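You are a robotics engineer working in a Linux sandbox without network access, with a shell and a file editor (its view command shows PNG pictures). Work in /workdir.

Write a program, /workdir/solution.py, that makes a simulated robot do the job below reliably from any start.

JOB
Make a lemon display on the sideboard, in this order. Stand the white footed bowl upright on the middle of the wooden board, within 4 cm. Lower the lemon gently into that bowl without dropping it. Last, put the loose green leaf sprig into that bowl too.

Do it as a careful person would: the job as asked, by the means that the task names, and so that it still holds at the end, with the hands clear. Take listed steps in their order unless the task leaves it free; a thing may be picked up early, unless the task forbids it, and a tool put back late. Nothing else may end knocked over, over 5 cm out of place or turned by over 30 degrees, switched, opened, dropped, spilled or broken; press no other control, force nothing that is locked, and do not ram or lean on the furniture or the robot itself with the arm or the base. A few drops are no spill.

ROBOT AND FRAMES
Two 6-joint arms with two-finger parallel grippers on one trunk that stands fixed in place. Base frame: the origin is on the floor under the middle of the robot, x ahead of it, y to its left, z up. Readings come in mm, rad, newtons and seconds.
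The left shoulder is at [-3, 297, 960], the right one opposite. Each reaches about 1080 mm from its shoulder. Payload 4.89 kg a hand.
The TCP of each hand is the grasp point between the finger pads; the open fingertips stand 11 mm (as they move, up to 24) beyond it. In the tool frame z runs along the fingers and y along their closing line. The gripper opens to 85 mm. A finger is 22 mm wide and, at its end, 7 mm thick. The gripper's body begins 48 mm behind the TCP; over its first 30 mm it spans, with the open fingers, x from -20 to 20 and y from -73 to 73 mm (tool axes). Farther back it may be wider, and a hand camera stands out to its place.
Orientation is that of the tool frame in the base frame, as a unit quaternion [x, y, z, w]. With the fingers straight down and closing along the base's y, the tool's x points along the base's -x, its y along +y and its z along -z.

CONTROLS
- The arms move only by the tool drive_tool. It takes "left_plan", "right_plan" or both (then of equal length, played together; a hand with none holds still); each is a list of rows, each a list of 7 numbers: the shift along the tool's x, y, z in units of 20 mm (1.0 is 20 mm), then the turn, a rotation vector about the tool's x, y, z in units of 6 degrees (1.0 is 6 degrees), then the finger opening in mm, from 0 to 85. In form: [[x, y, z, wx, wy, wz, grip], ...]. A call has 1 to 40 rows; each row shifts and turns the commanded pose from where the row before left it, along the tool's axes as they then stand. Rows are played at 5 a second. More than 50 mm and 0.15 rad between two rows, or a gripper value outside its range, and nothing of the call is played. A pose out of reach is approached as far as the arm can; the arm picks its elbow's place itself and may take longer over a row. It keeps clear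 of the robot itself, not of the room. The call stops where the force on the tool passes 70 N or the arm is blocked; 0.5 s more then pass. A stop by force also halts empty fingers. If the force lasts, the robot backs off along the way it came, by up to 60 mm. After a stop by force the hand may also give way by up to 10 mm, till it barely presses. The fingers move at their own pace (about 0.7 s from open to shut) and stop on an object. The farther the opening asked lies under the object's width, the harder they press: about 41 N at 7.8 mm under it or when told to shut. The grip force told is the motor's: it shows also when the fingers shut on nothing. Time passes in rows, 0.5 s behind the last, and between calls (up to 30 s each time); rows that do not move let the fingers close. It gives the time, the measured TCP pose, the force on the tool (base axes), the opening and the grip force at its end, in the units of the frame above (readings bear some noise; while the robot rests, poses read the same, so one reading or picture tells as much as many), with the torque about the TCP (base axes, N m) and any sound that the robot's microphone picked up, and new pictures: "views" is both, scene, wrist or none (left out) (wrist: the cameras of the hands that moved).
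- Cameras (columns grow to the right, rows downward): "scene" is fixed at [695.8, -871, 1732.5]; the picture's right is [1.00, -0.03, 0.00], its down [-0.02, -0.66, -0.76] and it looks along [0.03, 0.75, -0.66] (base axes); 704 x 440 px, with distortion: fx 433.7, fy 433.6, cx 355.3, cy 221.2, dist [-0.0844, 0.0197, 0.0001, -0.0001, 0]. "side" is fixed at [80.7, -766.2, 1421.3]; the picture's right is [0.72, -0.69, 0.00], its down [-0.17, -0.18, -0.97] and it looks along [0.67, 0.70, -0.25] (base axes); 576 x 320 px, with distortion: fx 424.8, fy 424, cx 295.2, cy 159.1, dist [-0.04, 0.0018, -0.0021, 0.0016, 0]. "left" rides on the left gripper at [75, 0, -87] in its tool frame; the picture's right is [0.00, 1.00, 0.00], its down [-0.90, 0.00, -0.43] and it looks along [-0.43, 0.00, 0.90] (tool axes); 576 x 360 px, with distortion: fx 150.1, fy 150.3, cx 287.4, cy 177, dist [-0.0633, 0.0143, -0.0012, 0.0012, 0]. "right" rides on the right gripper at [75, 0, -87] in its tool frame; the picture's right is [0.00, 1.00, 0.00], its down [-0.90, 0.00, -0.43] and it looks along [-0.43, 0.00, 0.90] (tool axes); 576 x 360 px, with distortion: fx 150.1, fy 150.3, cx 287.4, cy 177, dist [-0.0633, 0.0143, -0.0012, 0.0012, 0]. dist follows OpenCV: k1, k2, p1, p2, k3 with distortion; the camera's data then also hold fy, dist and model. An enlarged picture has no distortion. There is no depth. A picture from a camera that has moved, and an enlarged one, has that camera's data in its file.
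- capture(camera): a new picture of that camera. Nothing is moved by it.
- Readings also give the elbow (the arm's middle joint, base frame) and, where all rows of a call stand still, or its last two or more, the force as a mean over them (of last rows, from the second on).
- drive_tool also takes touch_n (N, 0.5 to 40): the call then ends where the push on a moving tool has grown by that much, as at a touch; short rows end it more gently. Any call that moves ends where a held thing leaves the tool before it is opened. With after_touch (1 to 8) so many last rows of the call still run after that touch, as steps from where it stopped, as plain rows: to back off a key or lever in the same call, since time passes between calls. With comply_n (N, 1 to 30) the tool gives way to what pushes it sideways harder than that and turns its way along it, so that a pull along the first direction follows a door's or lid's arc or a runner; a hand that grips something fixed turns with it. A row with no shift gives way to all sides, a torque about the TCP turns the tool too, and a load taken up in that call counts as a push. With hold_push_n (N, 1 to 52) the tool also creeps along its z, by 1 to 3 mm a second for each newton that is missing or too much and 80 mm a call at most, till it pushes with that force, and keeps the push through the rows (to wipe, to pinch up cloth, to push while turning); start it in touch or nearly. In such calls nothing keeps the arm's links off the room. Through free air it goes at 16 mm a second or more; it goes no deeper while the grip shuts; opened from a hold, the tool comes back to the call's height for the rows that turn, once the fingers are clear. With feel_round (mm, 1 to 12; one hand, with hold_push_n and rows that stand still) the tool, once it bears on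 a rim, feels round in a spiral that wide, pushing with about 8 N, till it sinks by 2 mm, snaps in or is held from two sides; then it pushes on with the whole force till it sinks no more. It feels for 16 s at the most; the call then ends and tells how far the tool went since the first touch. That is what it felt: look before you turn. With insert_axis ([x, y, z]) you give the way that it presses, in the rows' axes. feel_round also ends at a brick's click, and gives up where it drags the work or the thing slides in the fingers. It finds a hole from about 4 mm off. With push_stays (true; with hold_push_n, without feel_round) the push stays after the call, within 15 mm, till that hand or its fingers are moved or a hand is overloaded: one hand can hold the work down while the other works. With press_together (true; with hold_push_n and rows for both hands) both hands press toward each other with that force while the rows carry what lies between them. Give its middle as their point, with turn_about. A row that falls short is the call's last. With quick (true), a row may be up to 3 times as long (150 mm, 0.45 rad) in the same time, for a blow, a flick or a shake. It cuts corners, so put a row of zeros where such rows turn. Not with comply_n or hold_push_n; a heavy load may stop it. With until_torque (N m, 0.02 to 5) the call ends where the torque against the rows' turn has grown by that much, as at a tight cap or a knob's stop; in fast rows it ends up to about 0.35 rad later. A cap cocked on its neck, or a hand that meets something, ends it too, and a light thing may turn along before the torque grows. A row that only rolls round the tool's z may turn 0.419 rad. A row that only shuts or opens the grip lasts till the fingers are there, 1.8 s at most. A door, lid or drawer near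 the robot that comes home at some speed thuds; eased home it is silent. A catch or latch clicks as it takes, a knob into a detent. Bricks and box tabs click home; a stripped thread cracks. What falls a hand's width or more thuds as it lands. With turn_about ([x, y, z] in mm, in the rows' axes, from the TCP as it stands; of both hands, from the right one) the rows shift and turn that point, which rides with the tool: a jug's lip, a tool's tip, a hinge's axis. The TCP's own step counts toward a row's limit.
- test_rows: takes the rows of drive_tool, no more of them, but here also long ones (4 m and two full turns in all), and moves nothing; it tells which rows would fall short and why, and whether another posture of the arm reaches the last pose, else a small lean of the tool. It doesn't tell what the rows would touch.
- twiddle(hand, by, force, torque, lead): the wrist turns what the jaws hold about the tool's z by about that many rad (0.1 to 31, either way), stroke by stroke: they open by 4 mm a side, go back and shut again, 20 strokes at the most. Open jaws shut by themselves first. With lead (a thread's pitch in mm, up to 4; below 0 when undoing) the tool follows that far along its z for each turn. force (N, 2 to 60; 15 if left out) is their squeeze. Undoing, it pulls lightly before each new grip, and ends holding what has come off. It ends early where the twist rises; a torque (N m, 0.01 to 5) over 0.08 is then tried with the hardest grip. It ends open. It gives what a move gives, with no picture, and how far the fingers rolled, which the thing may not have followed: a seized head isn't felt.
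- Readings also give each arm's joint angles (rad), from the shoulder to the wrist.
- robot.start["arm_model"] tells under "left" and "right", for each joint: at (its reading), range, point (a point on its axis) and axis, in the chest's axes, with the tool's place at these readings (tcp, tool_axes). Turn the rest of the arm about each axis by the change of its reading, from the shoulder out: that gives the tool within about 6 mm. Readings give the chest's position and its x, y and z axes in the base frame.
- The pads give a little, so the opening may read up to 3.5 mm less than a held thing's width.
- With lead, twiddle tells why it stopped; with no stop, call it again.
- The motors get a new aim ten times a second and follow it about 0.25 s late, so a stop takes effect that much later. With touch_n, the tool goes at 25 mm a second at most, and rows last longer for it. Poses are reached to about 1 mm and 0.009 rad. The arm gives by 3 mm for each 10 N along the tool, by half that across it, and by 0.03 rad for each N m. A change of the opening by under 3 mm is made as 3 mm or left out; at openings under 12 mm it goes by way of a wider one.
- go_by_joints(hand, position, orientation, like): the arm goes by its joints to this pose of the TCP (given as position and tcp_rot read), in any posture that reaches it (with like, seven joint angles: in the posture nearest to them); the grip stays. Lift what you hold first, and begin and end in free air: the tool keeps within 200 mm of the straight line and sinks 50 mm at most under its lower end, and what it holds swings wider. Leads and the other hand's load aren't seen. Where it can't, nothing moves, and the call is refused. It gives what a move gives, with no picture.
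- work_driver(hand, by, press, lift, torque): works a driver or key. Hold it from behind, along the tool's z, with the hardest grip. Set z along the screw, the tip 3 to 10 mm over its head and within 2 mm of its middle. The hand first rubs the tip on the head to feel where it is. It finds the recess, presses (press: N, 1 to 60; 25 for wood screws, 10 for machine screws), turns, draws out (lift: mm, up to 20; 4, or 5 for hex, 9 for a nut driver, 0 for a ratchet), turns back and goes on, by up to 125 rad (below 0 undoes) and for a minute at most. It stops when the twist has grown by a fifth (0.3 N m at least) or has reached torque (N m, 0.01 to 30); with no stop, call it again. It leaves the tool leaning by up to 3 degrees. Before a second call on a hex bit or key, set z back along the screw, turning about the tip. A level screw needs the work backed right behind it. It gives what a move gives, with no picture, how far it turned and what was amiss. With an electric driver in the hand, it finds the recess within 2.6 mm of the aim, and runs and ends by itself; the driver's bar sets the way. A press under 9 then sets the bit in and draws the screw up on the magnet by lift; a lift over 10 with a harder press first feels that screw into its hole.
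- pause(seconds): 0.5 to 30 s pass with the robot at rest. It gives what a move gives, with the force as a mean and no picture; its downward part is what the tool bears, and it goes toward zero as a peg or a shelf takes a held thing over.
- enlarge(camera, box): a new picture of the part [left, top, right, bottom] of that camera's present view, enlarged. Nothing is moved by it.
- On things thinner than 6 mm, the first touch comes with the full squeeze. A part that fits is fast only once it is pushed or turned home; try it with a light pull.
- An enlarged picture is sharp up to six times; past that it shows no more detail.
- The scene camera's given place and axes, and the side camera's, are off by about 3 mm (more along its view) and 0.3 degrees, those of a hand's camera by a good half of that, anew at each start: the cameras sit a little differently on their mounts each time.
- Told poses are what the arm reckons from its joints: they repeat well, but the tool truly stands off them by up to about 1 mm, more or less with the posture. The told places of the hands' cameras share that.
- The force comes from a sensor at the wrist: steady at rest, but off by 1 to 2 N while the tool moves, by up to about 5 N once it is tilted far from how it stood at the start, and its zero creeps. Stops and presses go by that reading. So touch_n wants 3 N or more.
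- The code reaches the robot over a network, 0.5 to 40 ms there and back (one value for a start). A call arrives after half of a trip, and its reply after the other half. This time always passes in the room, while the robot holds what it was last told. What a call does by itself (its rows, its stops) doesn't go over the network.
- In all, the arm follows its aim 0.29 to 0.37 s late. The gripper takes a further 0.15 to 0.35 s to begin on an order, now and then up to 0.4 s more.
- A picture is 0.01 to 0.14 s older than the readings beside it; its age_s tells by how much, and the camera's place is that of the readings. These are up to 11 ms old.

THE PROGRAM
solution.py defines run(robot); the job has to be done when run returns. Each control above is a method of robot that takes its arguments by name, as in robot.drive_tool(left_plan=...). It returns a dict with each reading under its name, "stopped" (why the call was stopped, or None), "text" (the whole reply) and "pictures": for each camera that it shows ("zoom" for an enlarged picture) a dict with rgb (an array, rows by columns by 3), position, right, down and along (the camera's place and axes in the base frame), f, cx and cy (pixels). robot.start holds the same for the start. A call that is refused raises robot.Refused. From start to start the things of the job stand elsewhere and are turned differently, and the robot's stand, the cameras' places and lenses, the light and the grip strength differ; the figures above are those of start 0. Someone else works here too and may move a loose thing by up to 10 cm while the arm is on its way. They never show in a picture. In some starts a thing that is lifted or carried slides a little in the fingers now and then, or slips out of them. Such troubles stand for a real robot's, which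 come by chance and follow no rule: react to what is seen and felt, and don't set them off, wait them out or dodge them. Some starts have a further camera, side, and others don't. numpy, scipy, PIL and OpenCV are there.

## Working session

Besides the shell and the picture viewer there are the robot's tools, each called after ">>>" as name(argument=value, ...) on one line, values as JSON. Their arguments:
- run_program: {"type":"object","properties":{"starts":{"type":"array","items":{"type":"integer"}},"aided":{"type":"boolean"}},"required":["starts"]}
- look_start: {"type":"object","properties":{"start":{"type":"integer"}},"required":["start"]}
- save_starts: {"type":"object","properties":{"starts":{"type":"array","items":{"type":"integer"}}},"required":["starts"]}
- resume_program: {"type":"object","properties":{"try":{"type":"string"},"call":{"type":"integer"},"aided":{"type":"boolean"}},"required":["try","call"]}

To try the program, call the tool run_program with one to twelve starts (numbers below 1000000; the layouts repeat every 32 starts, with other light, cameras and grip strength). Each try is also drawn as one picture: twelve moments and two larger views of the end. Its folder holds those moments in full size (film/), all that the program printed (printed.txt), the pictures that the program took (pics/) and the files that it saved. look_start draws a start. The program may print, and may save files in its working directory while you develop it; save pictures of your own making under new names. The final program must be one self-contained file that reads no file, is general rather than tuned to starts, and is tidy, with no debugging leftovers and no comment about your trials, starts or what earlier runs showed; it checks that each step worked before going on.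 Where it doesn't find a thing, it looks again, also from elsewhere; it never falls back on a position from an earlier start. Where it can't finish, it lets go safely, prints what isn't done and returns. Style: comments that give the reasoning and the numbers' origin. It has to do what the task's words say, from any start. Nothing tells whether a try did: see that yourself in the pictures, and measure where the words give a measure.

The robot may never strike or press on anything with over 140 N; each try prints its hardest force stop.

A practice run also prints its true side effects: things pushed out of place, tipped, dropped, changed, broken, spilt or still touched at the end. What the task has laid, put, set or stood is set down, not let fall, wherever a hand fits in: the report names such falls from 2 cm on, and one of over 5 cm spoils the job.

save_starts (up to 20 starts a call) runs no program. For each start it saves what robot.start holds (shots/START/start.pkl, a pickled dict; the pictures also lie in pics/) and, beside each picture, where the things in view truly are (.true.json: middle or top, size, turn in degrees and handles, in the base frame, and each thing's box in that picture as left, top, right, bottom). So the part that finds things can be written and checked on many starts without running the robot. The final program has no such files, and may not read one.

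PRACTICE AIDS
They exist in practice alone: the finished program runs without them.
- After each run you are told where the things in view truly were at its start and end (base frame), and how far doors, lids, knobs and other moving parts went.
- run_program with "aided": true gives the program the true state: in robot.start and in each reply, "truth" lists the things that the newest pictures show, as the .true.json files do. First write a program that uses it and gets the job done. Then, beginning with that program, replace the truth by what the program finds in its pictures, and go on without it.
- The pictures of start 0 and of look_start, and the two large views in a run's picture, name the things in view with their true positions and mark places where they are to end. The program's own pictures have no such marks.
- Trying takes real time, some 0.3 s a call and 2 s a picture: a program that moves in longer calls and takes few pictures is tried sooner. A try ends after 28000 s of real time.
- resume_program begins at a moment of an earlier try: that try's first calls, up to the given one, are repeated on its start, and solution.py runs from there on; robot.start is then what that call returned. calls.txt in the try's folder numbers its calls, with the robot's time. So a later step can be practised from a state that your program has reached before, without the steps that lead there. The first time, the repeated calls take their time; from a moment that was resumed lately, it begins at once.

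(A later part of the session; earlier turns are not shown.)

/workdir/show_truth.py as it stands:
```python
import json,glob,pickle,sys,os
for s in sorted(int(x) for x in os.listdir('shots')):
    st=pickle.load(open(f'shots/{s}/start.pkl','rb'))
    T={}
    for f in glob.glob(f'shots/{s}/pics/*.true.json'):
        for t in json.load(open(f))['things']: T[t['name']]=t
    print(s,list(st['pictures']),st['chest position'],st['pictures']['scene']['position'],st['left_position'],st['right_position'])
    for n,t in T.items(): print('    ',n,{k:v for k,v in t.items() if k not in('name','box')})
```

View /workdir/m0.png

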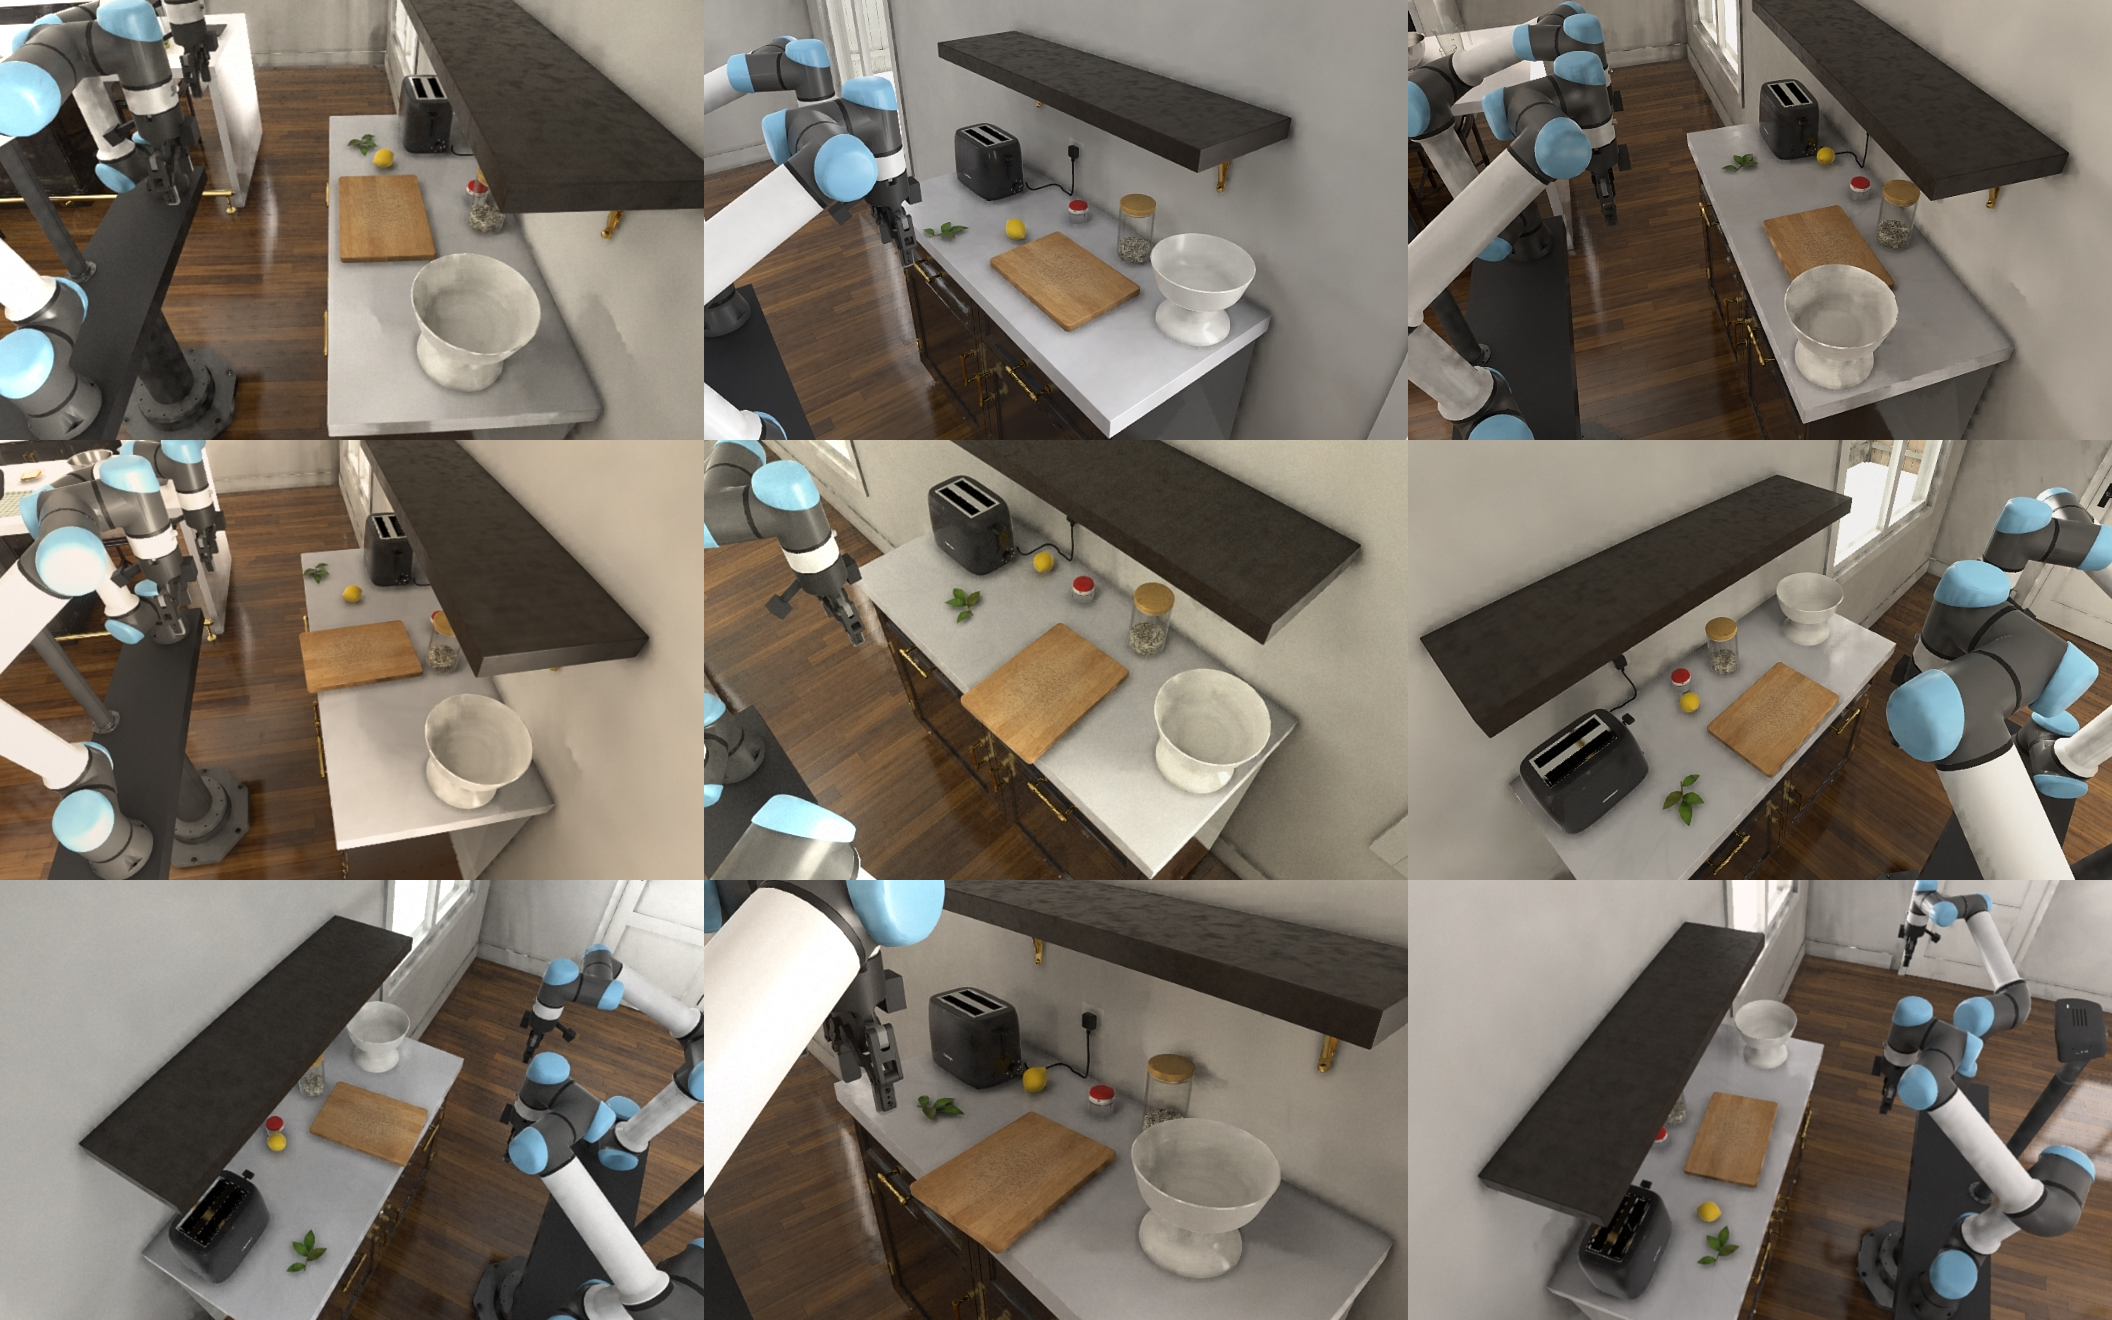

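View /workdir/m1.png

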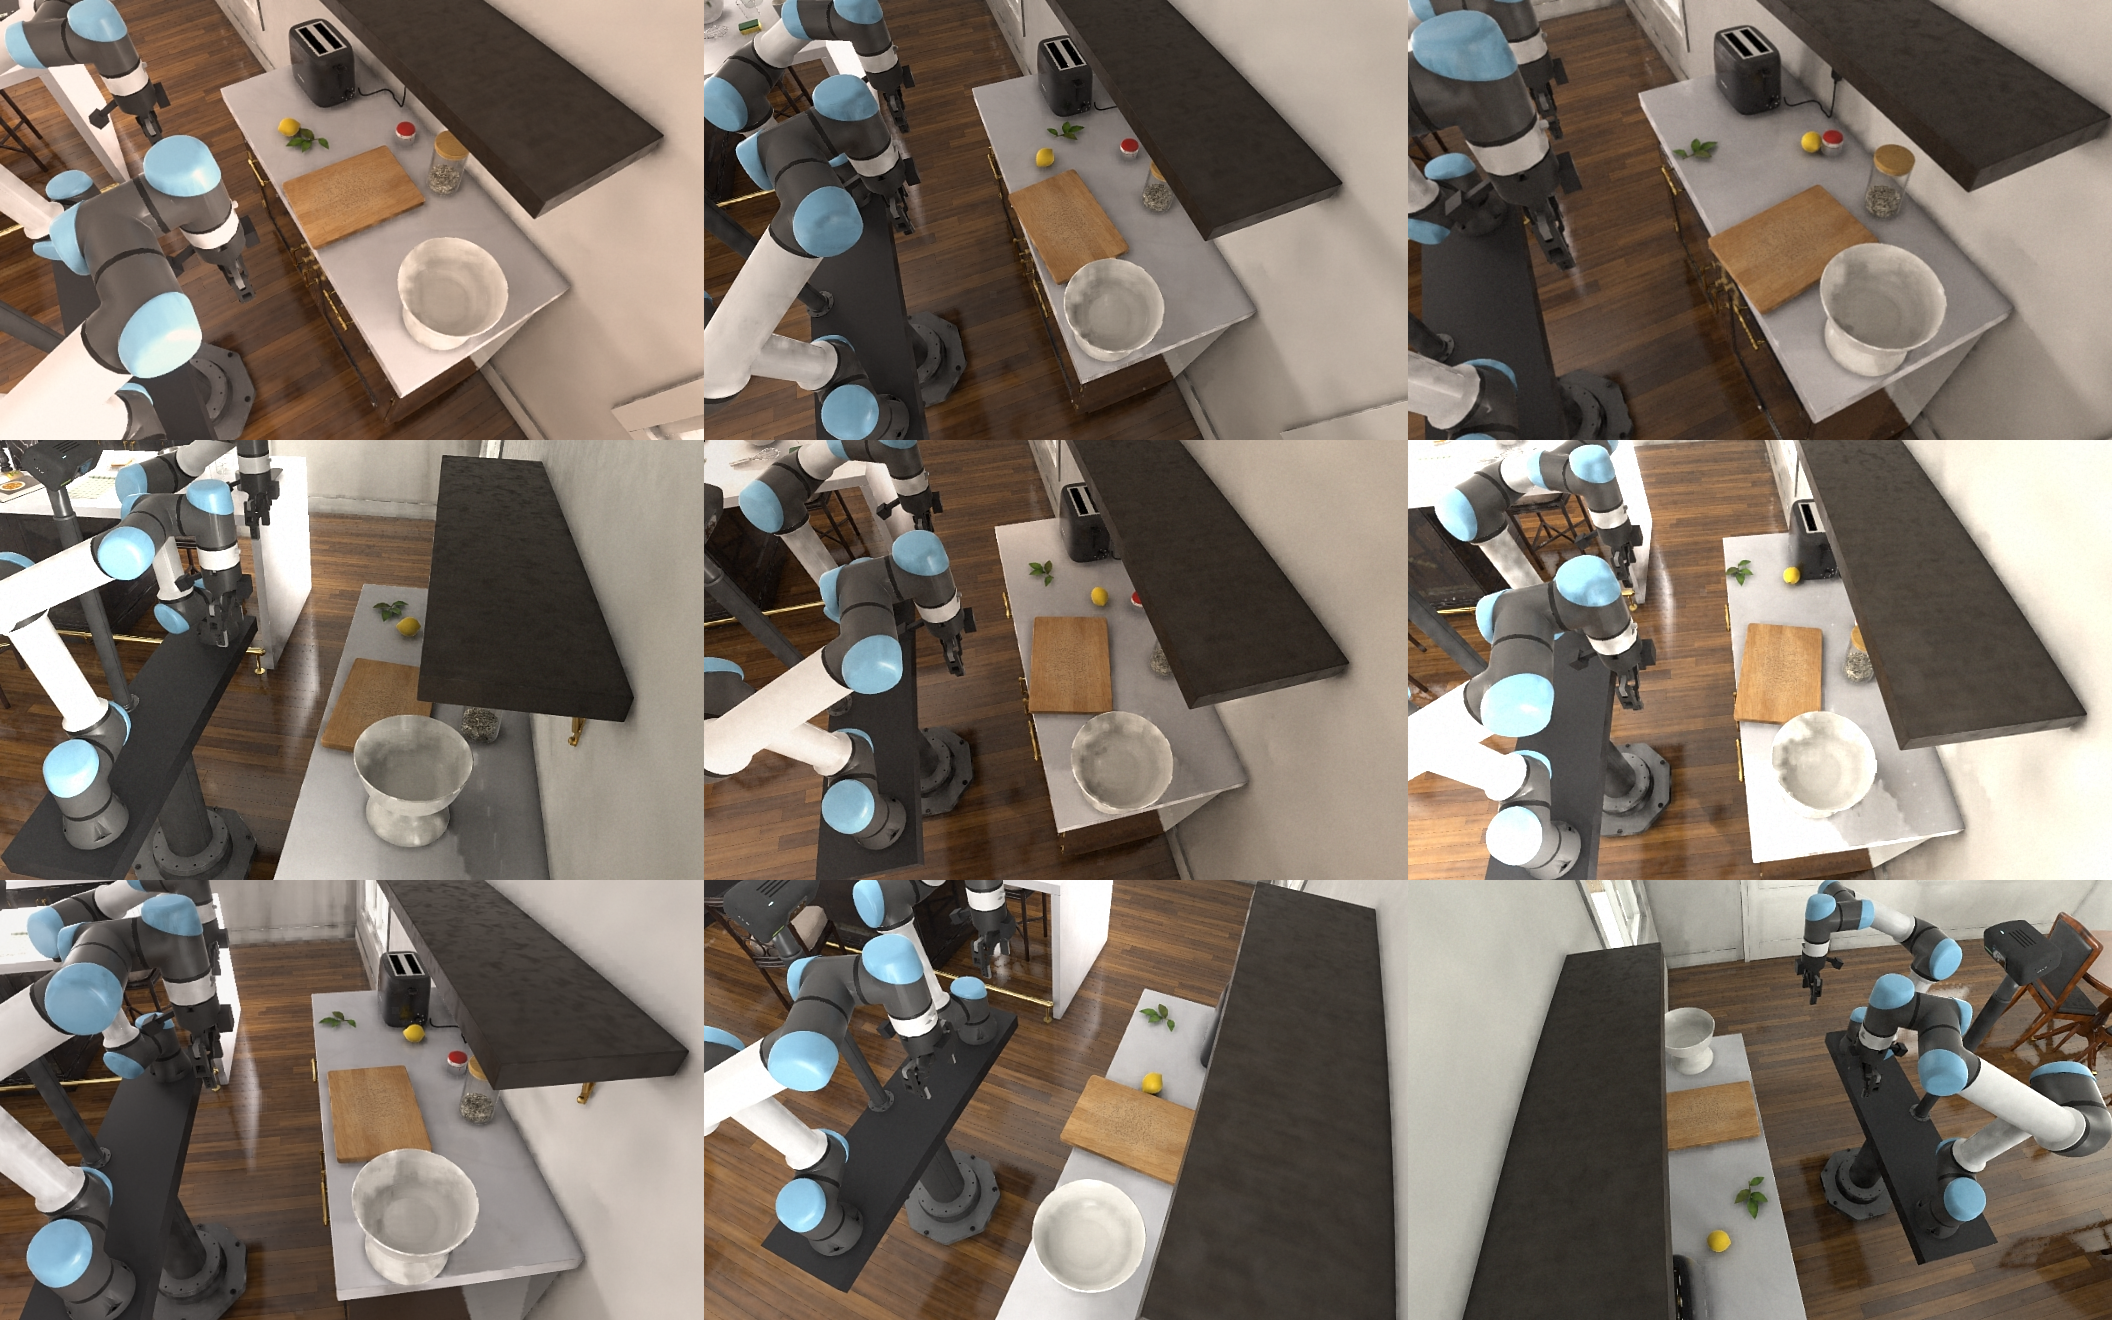

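>>> save_starts(starts=[20,21,22,23,24,25,26,27,28,29,30,31,32,33,64,65,1000,1001,54321,99999])

```text
shots/20: start.pkl, pics/000_scene.true.json, pics/000_right.true.json, pics/000_left.true.json, pics/000_side.true.json
shots/21: start.pkl, pics/000_scene.true.json, pics/000_right.true.json, pics/000_left.true.json, pics/000_side.true.json
shots/22: start.pkl, pics/000_scene.true.json, pics/000_right.true.json, pics/000_left.true.json, pics/000_side.true.json
shots/23: start.pkl, pics/000_scene.true.json, pics/000_right.true.json, pics/000_left.true.json, pics/000_side.true.json
shots/24: start.pkl, pics/000_scene.true.json, pics/000_right.true.json, pics/000_left.true.json, pics/000_side.true.json
shots/25: start.pkl, pics/000_scene.true.json, pics/000_right.true.json, pics/000_left.true.json, pics/000_side.true.json
shots/26: start.pkl, pics/000_scene.true.json, pics/000_right.true.json, pics/000_left.true.json, pics/000_side.true.json
shots/27: start.pkl, pics/000_scene.true.json, pics/000_right.true.json, pics/000_left.true.json, pics/000_side.true.json
shots/28: start.pkl, pics/000_scene.true.json, pics/000_right.true.json, pics/000_left.true.json, pics/000_side.true.json
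shots/29: start.pkl, pics/000_scene.true.json, pics/000_right.true.json, pics/000_left.true.json, pics/000_side.true.json
shots/30: start.pkl, pics/000_scene.true.json, pics/000_right.true.json, pics/000_left.true.json, pics/000_side.true.json
shots/31: start.pkl, pics/000_scene.true.json, pics/000_right.true.json, pics/000_left.true.json, pics/000_side.true.json
shots/32: start.pkl, pics/000_scene.true.json, pics/000_right.true.json, pics/000_left.true.json, pics/000_side.true.json
shots/33: start.pkl, pics/000_scene.true.json, pics/000_right.true.json, pics/000_left.true.json, pics/000_side.true.json
shots/64: start.pkl, pics/000_scene.true.json, pics/000_right.true.json, pics/000_left.true.json, pics/000_side.true.json
shots/65: start.pkl, pics/000_scene.true.json, pics/000_right.true.json, pics/000_left.true.json, pics/000_side.true.json
shots/1000: start.pkl, pics/000_scene.true.json, pics/000_right.true.json, pics/000_left.true.json, pics/000_side.true.json
shots/1001: start.pkl, pics/000_scene.true.json, pics/000_right.true.json, pics/000_left.true.json, pics/000_side.true.json
shots/54321: start.pkl, pics/000_scene.true.json, pics/000_right.true.json, pics/000_left.true.json, pics/000_side.true.json
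shots/99999: start.pkl, pics/000_scene.true.json, pics/000_right.true.json, pics/000_left.true.json, pics/000_side.true.json
```

```bash
cd /workdir; python3 show_truth.py | tail -100
python3 -c "
import pickle,numpy as np
from PIL import Image
for k in range(2,4):
  W=Image.new('RGB',(704*3,440*3))
  for i in range(9):
    n=k*9+i
    if n>33: n=64+n-34
    s=pickle.load(open(f'shots/{n}/start.pkl','rb'))
    W.paste(Image.fromarray(s['pictures']['scene']['rgb']),((i%3)*704,(i//3)*440))
  W.save(f'm{k}.png')
W=Image.new('RGB',(576*3,320*4))
for i in range(12):
    s=pickle.load(open(f'shots/{i}/start.pkl','rb'))
    W.paste(Image.fromarray(s['pictures']['side']['rgb']),((i%3)*576,(i//3)*320))
W.save('ms.png')
"
```

```text
20 ['scene', 'right', 'left', 'side'] [0.1, -0.0, 960.2] [ 572.6 -892.  1719.4] [358.2, 150.0, 1312.3] [349.3, -169.2, 1285.9]
     footed bowl {'centre': [784.0, -355.0, 1005.0], 'size': [240.0, 234.0, 181.0], 'yaw': 139.0, 'tilt': 0, 'foot_top_z': [914.0, 1095.0]}
     chopping board {'top': [774.0, 30.0, 936.0], 'size': [331.0, 225.0], 'yaw': 90.0}
     lemon {'centre': [931.0, 233.0, 942.0], 'size': [62.0, 64.0, 80.0], 'yaw': 114.0, 'tilt': 112, 'foot_top_z': [886.0, 998.0]}
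     leaf sprig {'centre': [786.0, 375.0, 921.0], 'size': [139.0, 108.0, 19.0], 'yaw': -7.0, 'tilt': 5, 'foot_top_z': [905.0, 937.0]}
21 ['scene', 'right', 'left', 'side'] [0.0, 0.1, 960.1] [ 480.1 -912.7 1755.8] [379.4, 82.2, 1316.9] [327.4, -208.5, 1342.1]
     footed bowl {'centre': [845.0, -390.0, 1005.0], 'size': [240.0, 234.0, 181.0], 'yaw': 177.0, 'tilt': 0, 'foot_top_z': [914.0, 1095.0]}
     chopping board {'top': [832.0, -93.0, 936.0], 'size': [331.0, 225.0], 'yaw': 9.0}
     lemon {'centre': [961.0, 296.0, 943.0], 'size': [62.0, 64.0, 80.0], 'yaw': 5.0, 'tilt': 96, 'foot_top_z': [897.0, 988.0]}
     leaf sprig {'centre': [728.0, 175.0, 921.0], 'size': [139.0, 108.0, 19.0], 'yaw': 146.0, 'tilt': 5, 'foot_top_z': [905.0, 937.0]}
22 ['scene', 'right', 'left', 'side'] [-0.2, -0.1, 960.2] [ 450.5 -804.3 1776.7] [371.3, 112.3, 1287.0] [357.1, -151.4, 1286.6]
     footed bowl {'centre': [797.0, -366.0, 1005.0], 'size': [240.0, 234.0, 181.0], 'yaw': -78.0, 'tilt': 0, 'foot_top_z': [914.0, 1095.0]}
     chopping board {'top': [664.0, -20.0, 936.0], 'size': [331.0, 225.0], 'yaw': 90.0}
     lemon {'centre': [805.0, 295.0, 943.0], 'size': [62.0, 64.0, 80.0], 'yaw': 111.0, 'tilt': 96, 'foot_top_z': [897.0, 988.0]}
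     leaf sprig {'centre': [689.0, 417.0, 921.0], 'size': [139.0, 108.0, 19.0], 'yaw': -124.0, 'tilt': 5, 'foot_top_z': [905.0, 937.0]}
23 ['scene', 'right', 'left', 'side'] [0.1, 0.0, 960.1] [ 428.4 -669.  1884.7] [375.6, 98.3, 1325.6] [412.4, -233.5, 1286.1]
     footed bowl {'centre': [917.0, -353.0, 1005.0], 'size': [240.0, 234.0, 181.0], 'yaw': 162.0, 'tilt': 0, 'foot_top_z': [914.0, 1095.0]}
     chopping board {'top': [760.0, -5.0, 936.0], 'size': [331.0, 225.0], 'yaw': 90.0}
     lemon {'centre': [904.0, 339.0, 942.0], 'size': [62.0, 64.0, 80.0], 'yaw': 21.0, 'tilt': 112, 'foot_top_z': [886.0, 998.0]}
     leaf sprig {'centre': [735.0, 493.0, 921.0], 'size': [139.0, 108.0, 19.0], 'yaw': 73.0, 'tilt': 5, 'foot_top_z': [905.0, 937.0]}
24 ['scene', 'right', 'left', 'side'] [0.1, 0.0, 959.8] [ 569.7 -798.  1693.8] [363.5, 135.2, 1286.2] [351.6, -164.3, 1332.6]
     footed bowl {'centre': [834.0, -294.0, 1005.0], 'size': [240.0, 234.0, 181.0], 'yaw': -94.0, 'tilt': 0, 'foot_top_z': [914.0, 1095.0]}
     chopping board {'top': [746.0, 100.0, 936.0], 'size': [331.0, 225.0], 'yaw': 73.0}
     lemon {'centre': [879.0, 417.0, 942.0], 'size': [62.0, 64.0, 80.0], 'yaw': -90.0, 'tilt': 112, 'foot_top_z': [886.0, 998.0]}
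     leaf sprig {'centre': [680.0, 426.0, 921.0], 'size': [139.0, 108.0, 19.0], 'yaw': -81.0, 'tilt': 5, 'foot_top_z': [905.0, 937.0]}
25 ['scene', 'right', 'left', 'side'] [-0.1, -0.1, 959.9] [ 413.8  700.3 1958. ] [361.3, 141.0, 1286.5] [360.6, -143.9, 1347.2]
     footed bowl {'centre': [957.0, -331.0, 1005.0], 'size': [240.0, 234.0, 181.0], 'yaw': 118.0, 'tilt': 0, 'foot_top_z': [914.0, 1095.0]}
     chopping board {'top': [787.0, 47.0, 936.0], 'size': [331.0, 225.0], 'yaw': -25.0}
     lemon {'centre': [875.0, 438.0, 943.0], 'size': [62.0, 64.0, 80.0], 'yaw': 62.0, 'tilt': 135, 'foot_top_z': [883.0, 1003.0]}
     leaf sprig {'centre': [660.0, 544.0, 921.0], 'size': [139.0, 108.0, 19.0], 'yaw': 111.0, 'tilt': 5, 'foot_top_z': [905.0, 937.0]}
26 ['scene', 'right', 'left', 'side'] [-0.1, -0.0, 960.0] [ 338.8  653.2 1935.5] [368.7, 120.3, 1342.6] [357.4, -151.0, 1353.0]
     footed bowl {'centre': [952.0, -337.0, 1005.0], 'size': [240.0, 234.0, 181.0], 'yaw': 82.0, 'tilt': 0, 'foot_top_z': [914.0, 1095.0]}
     chopping board {'top': [794.0, 45.0, 936.0], 'size': [331.0, 225.0], 'yaw': 85.0}
     lemon {'centre': [644.0, 568.0, 943.0], 'size': [62.0, 64.0, 80.0], 'yaw': 41.0, 'tilt': 96, 'foot_top_z': [897.0, 988.0]}
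     leaf sprig {'centre': [717.0, 350.0, 921.0], 'size': [139.0, 108.0, 19.0], 'yaw': -172.0, 'tilt': 5, 'foot_top_z': [905.0, 937.0]}
27 ['scene', 'right', 'left', 'side'] [-0.0, 0.0, 960.0] [ 344.7 -964.6 1775. ] [377.1, 91.8, 1286.9] [339.6, -649.2, 1286.1]
     footed bowl {'centre': [861.0, -372.0, 1005.0], 'size': [240.0, 234.0, 181.0], 'yaw': 93.0, 'tilt': 0, 'foot_top_z': [914.0, 1095.0]}
     chopping board {'top': [731.0, -2.0, 936.0], 'size': [331.0, 225.0], 'yaw': -103.0}
     lemon {'centre': [846.0, 304.0, 942.0], 'size': [62.0, 64.0, 80.0], 'yaw': 63.0, 'tilt': 112, 'foot_top_z': [886.0, 998.0]}
     leaf sprig {'centre': [690.0, 461.0, 921.0], 'size': [139.0, 108.0, 19.0], 'yaw': 56.0, 'tilt': 5, 'foot_top_z': [905.0, 937.0]}
28 ['scene', 'right', 'left', 'side'] [-0.0, -0.1, 960.0] [  350.6 -1038.5  1831. ] [354.5, 157.0, 1322.8] [370.2, -115.2, 1341.8]
     footed bowl {'centre': [1036.0, -259.0, 1005.0], 'size': [240.0, 234.0, 181.0], 'yaw': -36.0, 'tilt': 0, 'foot_top_z': [914.0, 1095.0]}
     chopping board {'top': [763.0, 119.0, 936.0], 'size': [331.0, 225.0], 'yaw': 91.0}
     lemon {'centre': [1014.0, 413.0, 942.0], 'size': [62.0, 64.0, 80.0], 'yaw': 13.0, 'tilt': 112, 'foot_top_z': [886.0, 998.0]}
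     leaf sprig {'centre': [798.0, 488.0, 921.0], 'size': [139.0, 108.0, 19.0], 'yaw': 21.0, 'tilt': 5, 'foot_top_z': [905.0, 937.0]}
29 ['scene', 'right', 'left', 'side'] [0.0, 0.1, 960.0] [ 307.7  601.5 1958. ] [337.3, 191.7, 1326.5] [371.6, -110.1, 1328.6]
     footed bowl {'centre': [945.0, -277.0, 1005.0], 'size': [240.0, 234.0, 181.0], 'yaw': 115.0, 'tilt': 0, 'foot_top_z': [914.0, 1095.0]}
     chopping board {'top': [764.0, 185.0, 936.0], 'size': [331.0, 225.0], 'yaw': -143.0}
     lemon {'centre': [750.0, 523.0, 943.0], 'size': [62.0, 64.0, 80.0], 'yaw': 178.0, 'tilt': 96, 'foot_top_z': [897.0, 988.0]}
     leaf sprig {'centre': [669.0, 526.0, 921.0], 'size': [139.0, 108.0, 19.0], 'yaw': 69.0, 'tilt': 5, 'foot_top_z': [905.0, 938.0]}
30 ['scene', 'right', 'left', 'side'] [0.1, 0.1, 960.1] [ 259.4  670.4 2026.1] [417.5, 225.1, 1286.6] [278.0, -527.5, 1314.2]
     footed bowl {'centre': [944.0, -272.0, 1005.0], 'size': [240.0, 234.0, 181.0], 'yaw': 88.0, 'tilt': 0, 'foot_top_z': [914.0, 1095.0]}
     chopping board {'top': [810.0, 78.0, 936.0], 'size': [331.0, 225.0], 'yaw': 161.0}
     lemon {'centre': [732.0, 413.0, 942.0], 'size': [62.0, 64.0, 80.0], 'yaw': -4.0, 'tilt': 112, 'foot_top_z': [886.0, 998.0]}
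     leaf sprig {'centre': [796.0, 506.0, 921.0], 'size': [139.0, 108.0, 19.0], 'yaw': 98.0, 'tilt': 5, 'foot_top_z': [905.0, 937.0]}
31 ['scene', 'right', 'left', 'side'] [-0.1, -0.0, 959.9] [ 631.9  706.3 1887.8] [358.1, 149.3, 1286.1] [335.1, -195.0, 1328.9]
     footed bowl {'centre': [765.0, -365.0, 1005.0], 'size': [240.0, 234.0, 181.0], 'yaw': -176.0, 'tilt': 0, 'foot_top_z': [914.0, 1095.0]}
     chopping board {'top': [773.0, -80.0, 936.0], 'size': [331.0, 225.0], 'yaw': 0.0}
     lemon {'centre': [853.0, 395.0, 943.0], 'size': [62.0, 64.0, 80.0], 'yaw': 62.0, 'tilt': 96, 'foot_top_z': [897.0, 988.0]}
     leaf sprig {'centre': [761.0, 386.0, 921.0], 'size': [139.0, 108.0, 19.0], 'yaw': -7.0, 'tilt': 5, 'foot_top_z': [905.0, 937.0]}
32 ['scene', 'right', 'left', 'side'] [-0.0, 0.0, 960.0] [ 241.4  761.1 2246.8] [372.7, 107.3, 1286.4] [350.0, -168.0, 1331.6]
     footed bowl {'centre': [938.0, -369.0, 1005.0], 'size': [240.0, 234.0, 181.0], 'yaw': -66.0, 'tilt': 0, 'foot_top_z': [914.0, 1095.0]}
     chopping board {'top': [810.0, 83.0, 936.0], 'size': [331.0, 225.0], 'yaw': 90.0}
     lemon {'centre': [837.0, 349.0, 943.0], 'size': [62.0, 64.0, 80.0], 'yaw': 103.0, 'tilt': 96, 'foot_top_z': [897.0, 988.0]}
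     leaf sprig {'centre': [772.0, 475.0, 921.0], 'size': [139.0, 108.0, 19.0], 'yaw': -91.0, 'tilt': 5, 'foot_top_z': [905.0, 937.0]}
33 ['scene', 'right', 'left', 'side'] [-0.2, 0.1, 959.9] [  579.4 -1036.8  1836. ] [380.3, 74.4, 1286.1] [338.7, -671.4, 1286.3]
     footed bowl {'centre': [1022.0, -456.0, 1005.0], 'size': [240.0, 234.0, 181.0], 'yaw': -1.0, 'tilt': 0, 'foot_top_z': [914.0, 1095.0]}
     chopping board {'top': [866.0, -125.0, 936.0], 'size': [331.0, 225.0], 'yaw': 91.0}
     lemon {'centre': [881.0, 130.0, 942.0], 'size': [62.0, 64.0, 80.0], 'yaw': 163.0, 'tilt': 112, 'foot_top_z': [886.0, 998.0]}
     leaf sprig {'centre': [721.0, 274.0, 921.0], 'size': [139.0, 108.0, 19.0], 'yaw': -16.0, 'tilt': 5, 'foot_top_z': [905.0, 937.0]}
64 ['scene', 'right', 'left', 'side'] [-0.0, 0.0, 959.9] [  33.   790.5 2225.1] [357.9, 149.6, 1286.8] [346.2, -638.8, 1286.2]
     footed bowl {'centre': [938.0, -369.0, 1005.0], 'size': [240.0, 234.0, 181.0], 'yaw': -66.0, 'tilt': 0, 'foot_top_z': [914.0, 1095.0]}
     chopping board {'top': [810.0, 83.0, 936.0], 'size': [331.0, 225.0], 'yaw': 90.0}
     lemon {'centre': [837.0, 349.0, 943.0], 'size': [62.0, 64.0, 80.0], 'yaw': 103.0, 'tilt': 96, 'foot_top_z': [897.0, 988.0]}
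     leaf sprig {'centre': [772.0, 475.0, 921.0], 'size': [139.0, 108.0, 19.0], 'yaw': -91.0, 'tilt': 5, 'foot_top_z': [905.0, 937.0]}
65 ['scene', 'right', 'left', 'side'] [-0.0, -0.1, 960.0] [ 429.8 -946.5 1862.3] [381.4, 71.4, 1287.0] [236.1, -572.4, 1318.9]
     footed bowl {'centre': [1022.0, -456.0, 1005.0], 'size': [240.0, 234.0, 181.0], 'yaw': -1.0, 'tilt': 0, 'foot_top_z': [914.0, 1095.0]}
     chopping board {'top': [866.0, -125.0, 936.0], 'size': [331.0, 225.0], 'yaw': 91.0}
     lemon {'centre': [881.0, 130.0, 942.0], 'size': [62.0, 64.0, 80.0], 'yaw': 163.0, 'tilt': 112, 'foot_top_z': [886.0, 998.0]}
     leaf sprig {'centre': [721.0, 274.0, 921.0], 'size': [139.0, 108.0, 19.0], 'yaw': -16.0, 'tilt': 5, 'foot_top_z': [905.0, 937.0]}
1000 ['scene', 'right', 'left', 'side'] [0.2, 0.0, 960.0] [ 521.6  761.5 1902.4] [345.5, 176.8, 1286.4] [419.2, -220.0, 1286.6]
     footed bowl {'centre': [827.0, -340.0, 1005.0], 'size': [240.0, 234.0, 181.0], 'yaw': 153.0, 'tilt': 0, 'foot_top_z': [914.0, 1095.0]}
     chopping board {'top': [808.0, 108.0, 936.0], 'size': [331.0, 225.0], 'yaw': -86.0}
     lemon {'centre': [781.0, 411.0, 942.0], 'size': [62.0, 64.0, 80.0], 'yaw': 83.0, 'tilt': 112, 'foot_top_z': [886.0, 998.0]}
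     leaf sprig {'centre': [710.0, 497.0, 921.0], 'size': [139.0, 108.0, 19.0], 'yaw': -90.0, 'tilt': 5, 'foot_top_z': [905.0, 937.0]}
1001 ['scene', 'right', 'left', 'side'] [0.1, -0.0, 959.9] [ 380.9 -833.8 1940.3] [358.4, 148.0, 1286.1] [333.5, -653.0, 1286.7]
     footed bowl {'centre': [792.0, -398.0, 1005.0], 'size': [240.0, 234.0, 181.0], 'yaw': 160.0, 'tilt': 0, 'foot_top_z': [914.0, 1095.0]}
     chopping board {'top': [787.0, 35.0, 936.0], 'size': [331.0, 225.0], 'yaw': 177.0}
     lemon {'centre': [735.0, 369.0, 943.0], 'size': [62.0, 64.0, 80.0], 'yaw': -105.0, 'tilt': 96, 'foot_top_z': [897.0, 988.0]}
     leaf sprig {'centre': [763.0, 306.0, 921.0], 'size': [139.0, 108.0, 19.0], 'yaw': 163.0, 'tilt': 5, 'foot_top_z': [905.0, 937.0]}
54321 ['scene', 'right', 'left', 'side'] [-0.1, -0.1, 960.0] [ 538.5 -822.4 1788.7] [376.9, 88.8, 1335.5] [394.6, -262.5, 1286.5]
     footed bowl {'centre': [841.0, -400.0, 1005.0], 'size': [240.0, 234.0, 181.0], 'yaw': 7.0, 'tilt': 0, 'foot_top_z': [914.0, 1095.0]}
     chopping board {'top': [799.0, -90.0, 936.0], 'size': [331.0, 225.0], 'yaw': 0.0}
     lemon {'centre': [812.0, 373.0, 943.0], 'size': [62.0, 64.0, 80.0], 'yaw': 81.0, 'tilt': 76, 'foot_top_z': [890.0, 996.0]}
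     leaf sprig {'centre': [695.0, 256.0, 921.0], 'size': [139.0, 108.0, 19.0], 'yaw': 85.0, 'tilt': 5, 'foot_top_z': [905.0, 937.0]}
99999 ['scene', 'right', 'left', 'side'] [-0.2, -0.1, 959.9] [ 618.7 -845.6 1764.6] [374.6, 100.3, 1307.0] [350.1, -167.2, 1286.1]
     footed bowl {'centre': [765.0, -365.0, 1005.0], 'size': [240.0, 234.0, 181.0], 'yaw': -176.0, 'tilt': 0, 'foot_top_z': [914.0, 1095.0]}
     chopping board {'top': [773.0, -80.0, 936.0], 'size': [331.0, 225.0], 'yaw': 0.0}
     lemon {'centre': [853.0, 395.0, 943.0], 'size': [62.0, 64.0, 80.0], 'yaw': 62.0, 'tilt': 96, 'foot_top_z': [897.0, 988.0]}
     leaf sprig {'centre': [761.0, 386.0, 921.0], 'size': [139.0, 108.0, 19.0], 'yaw': -7.0, 'tilt': 5, 'foot_top_z': [905.0, 937.0]}
```

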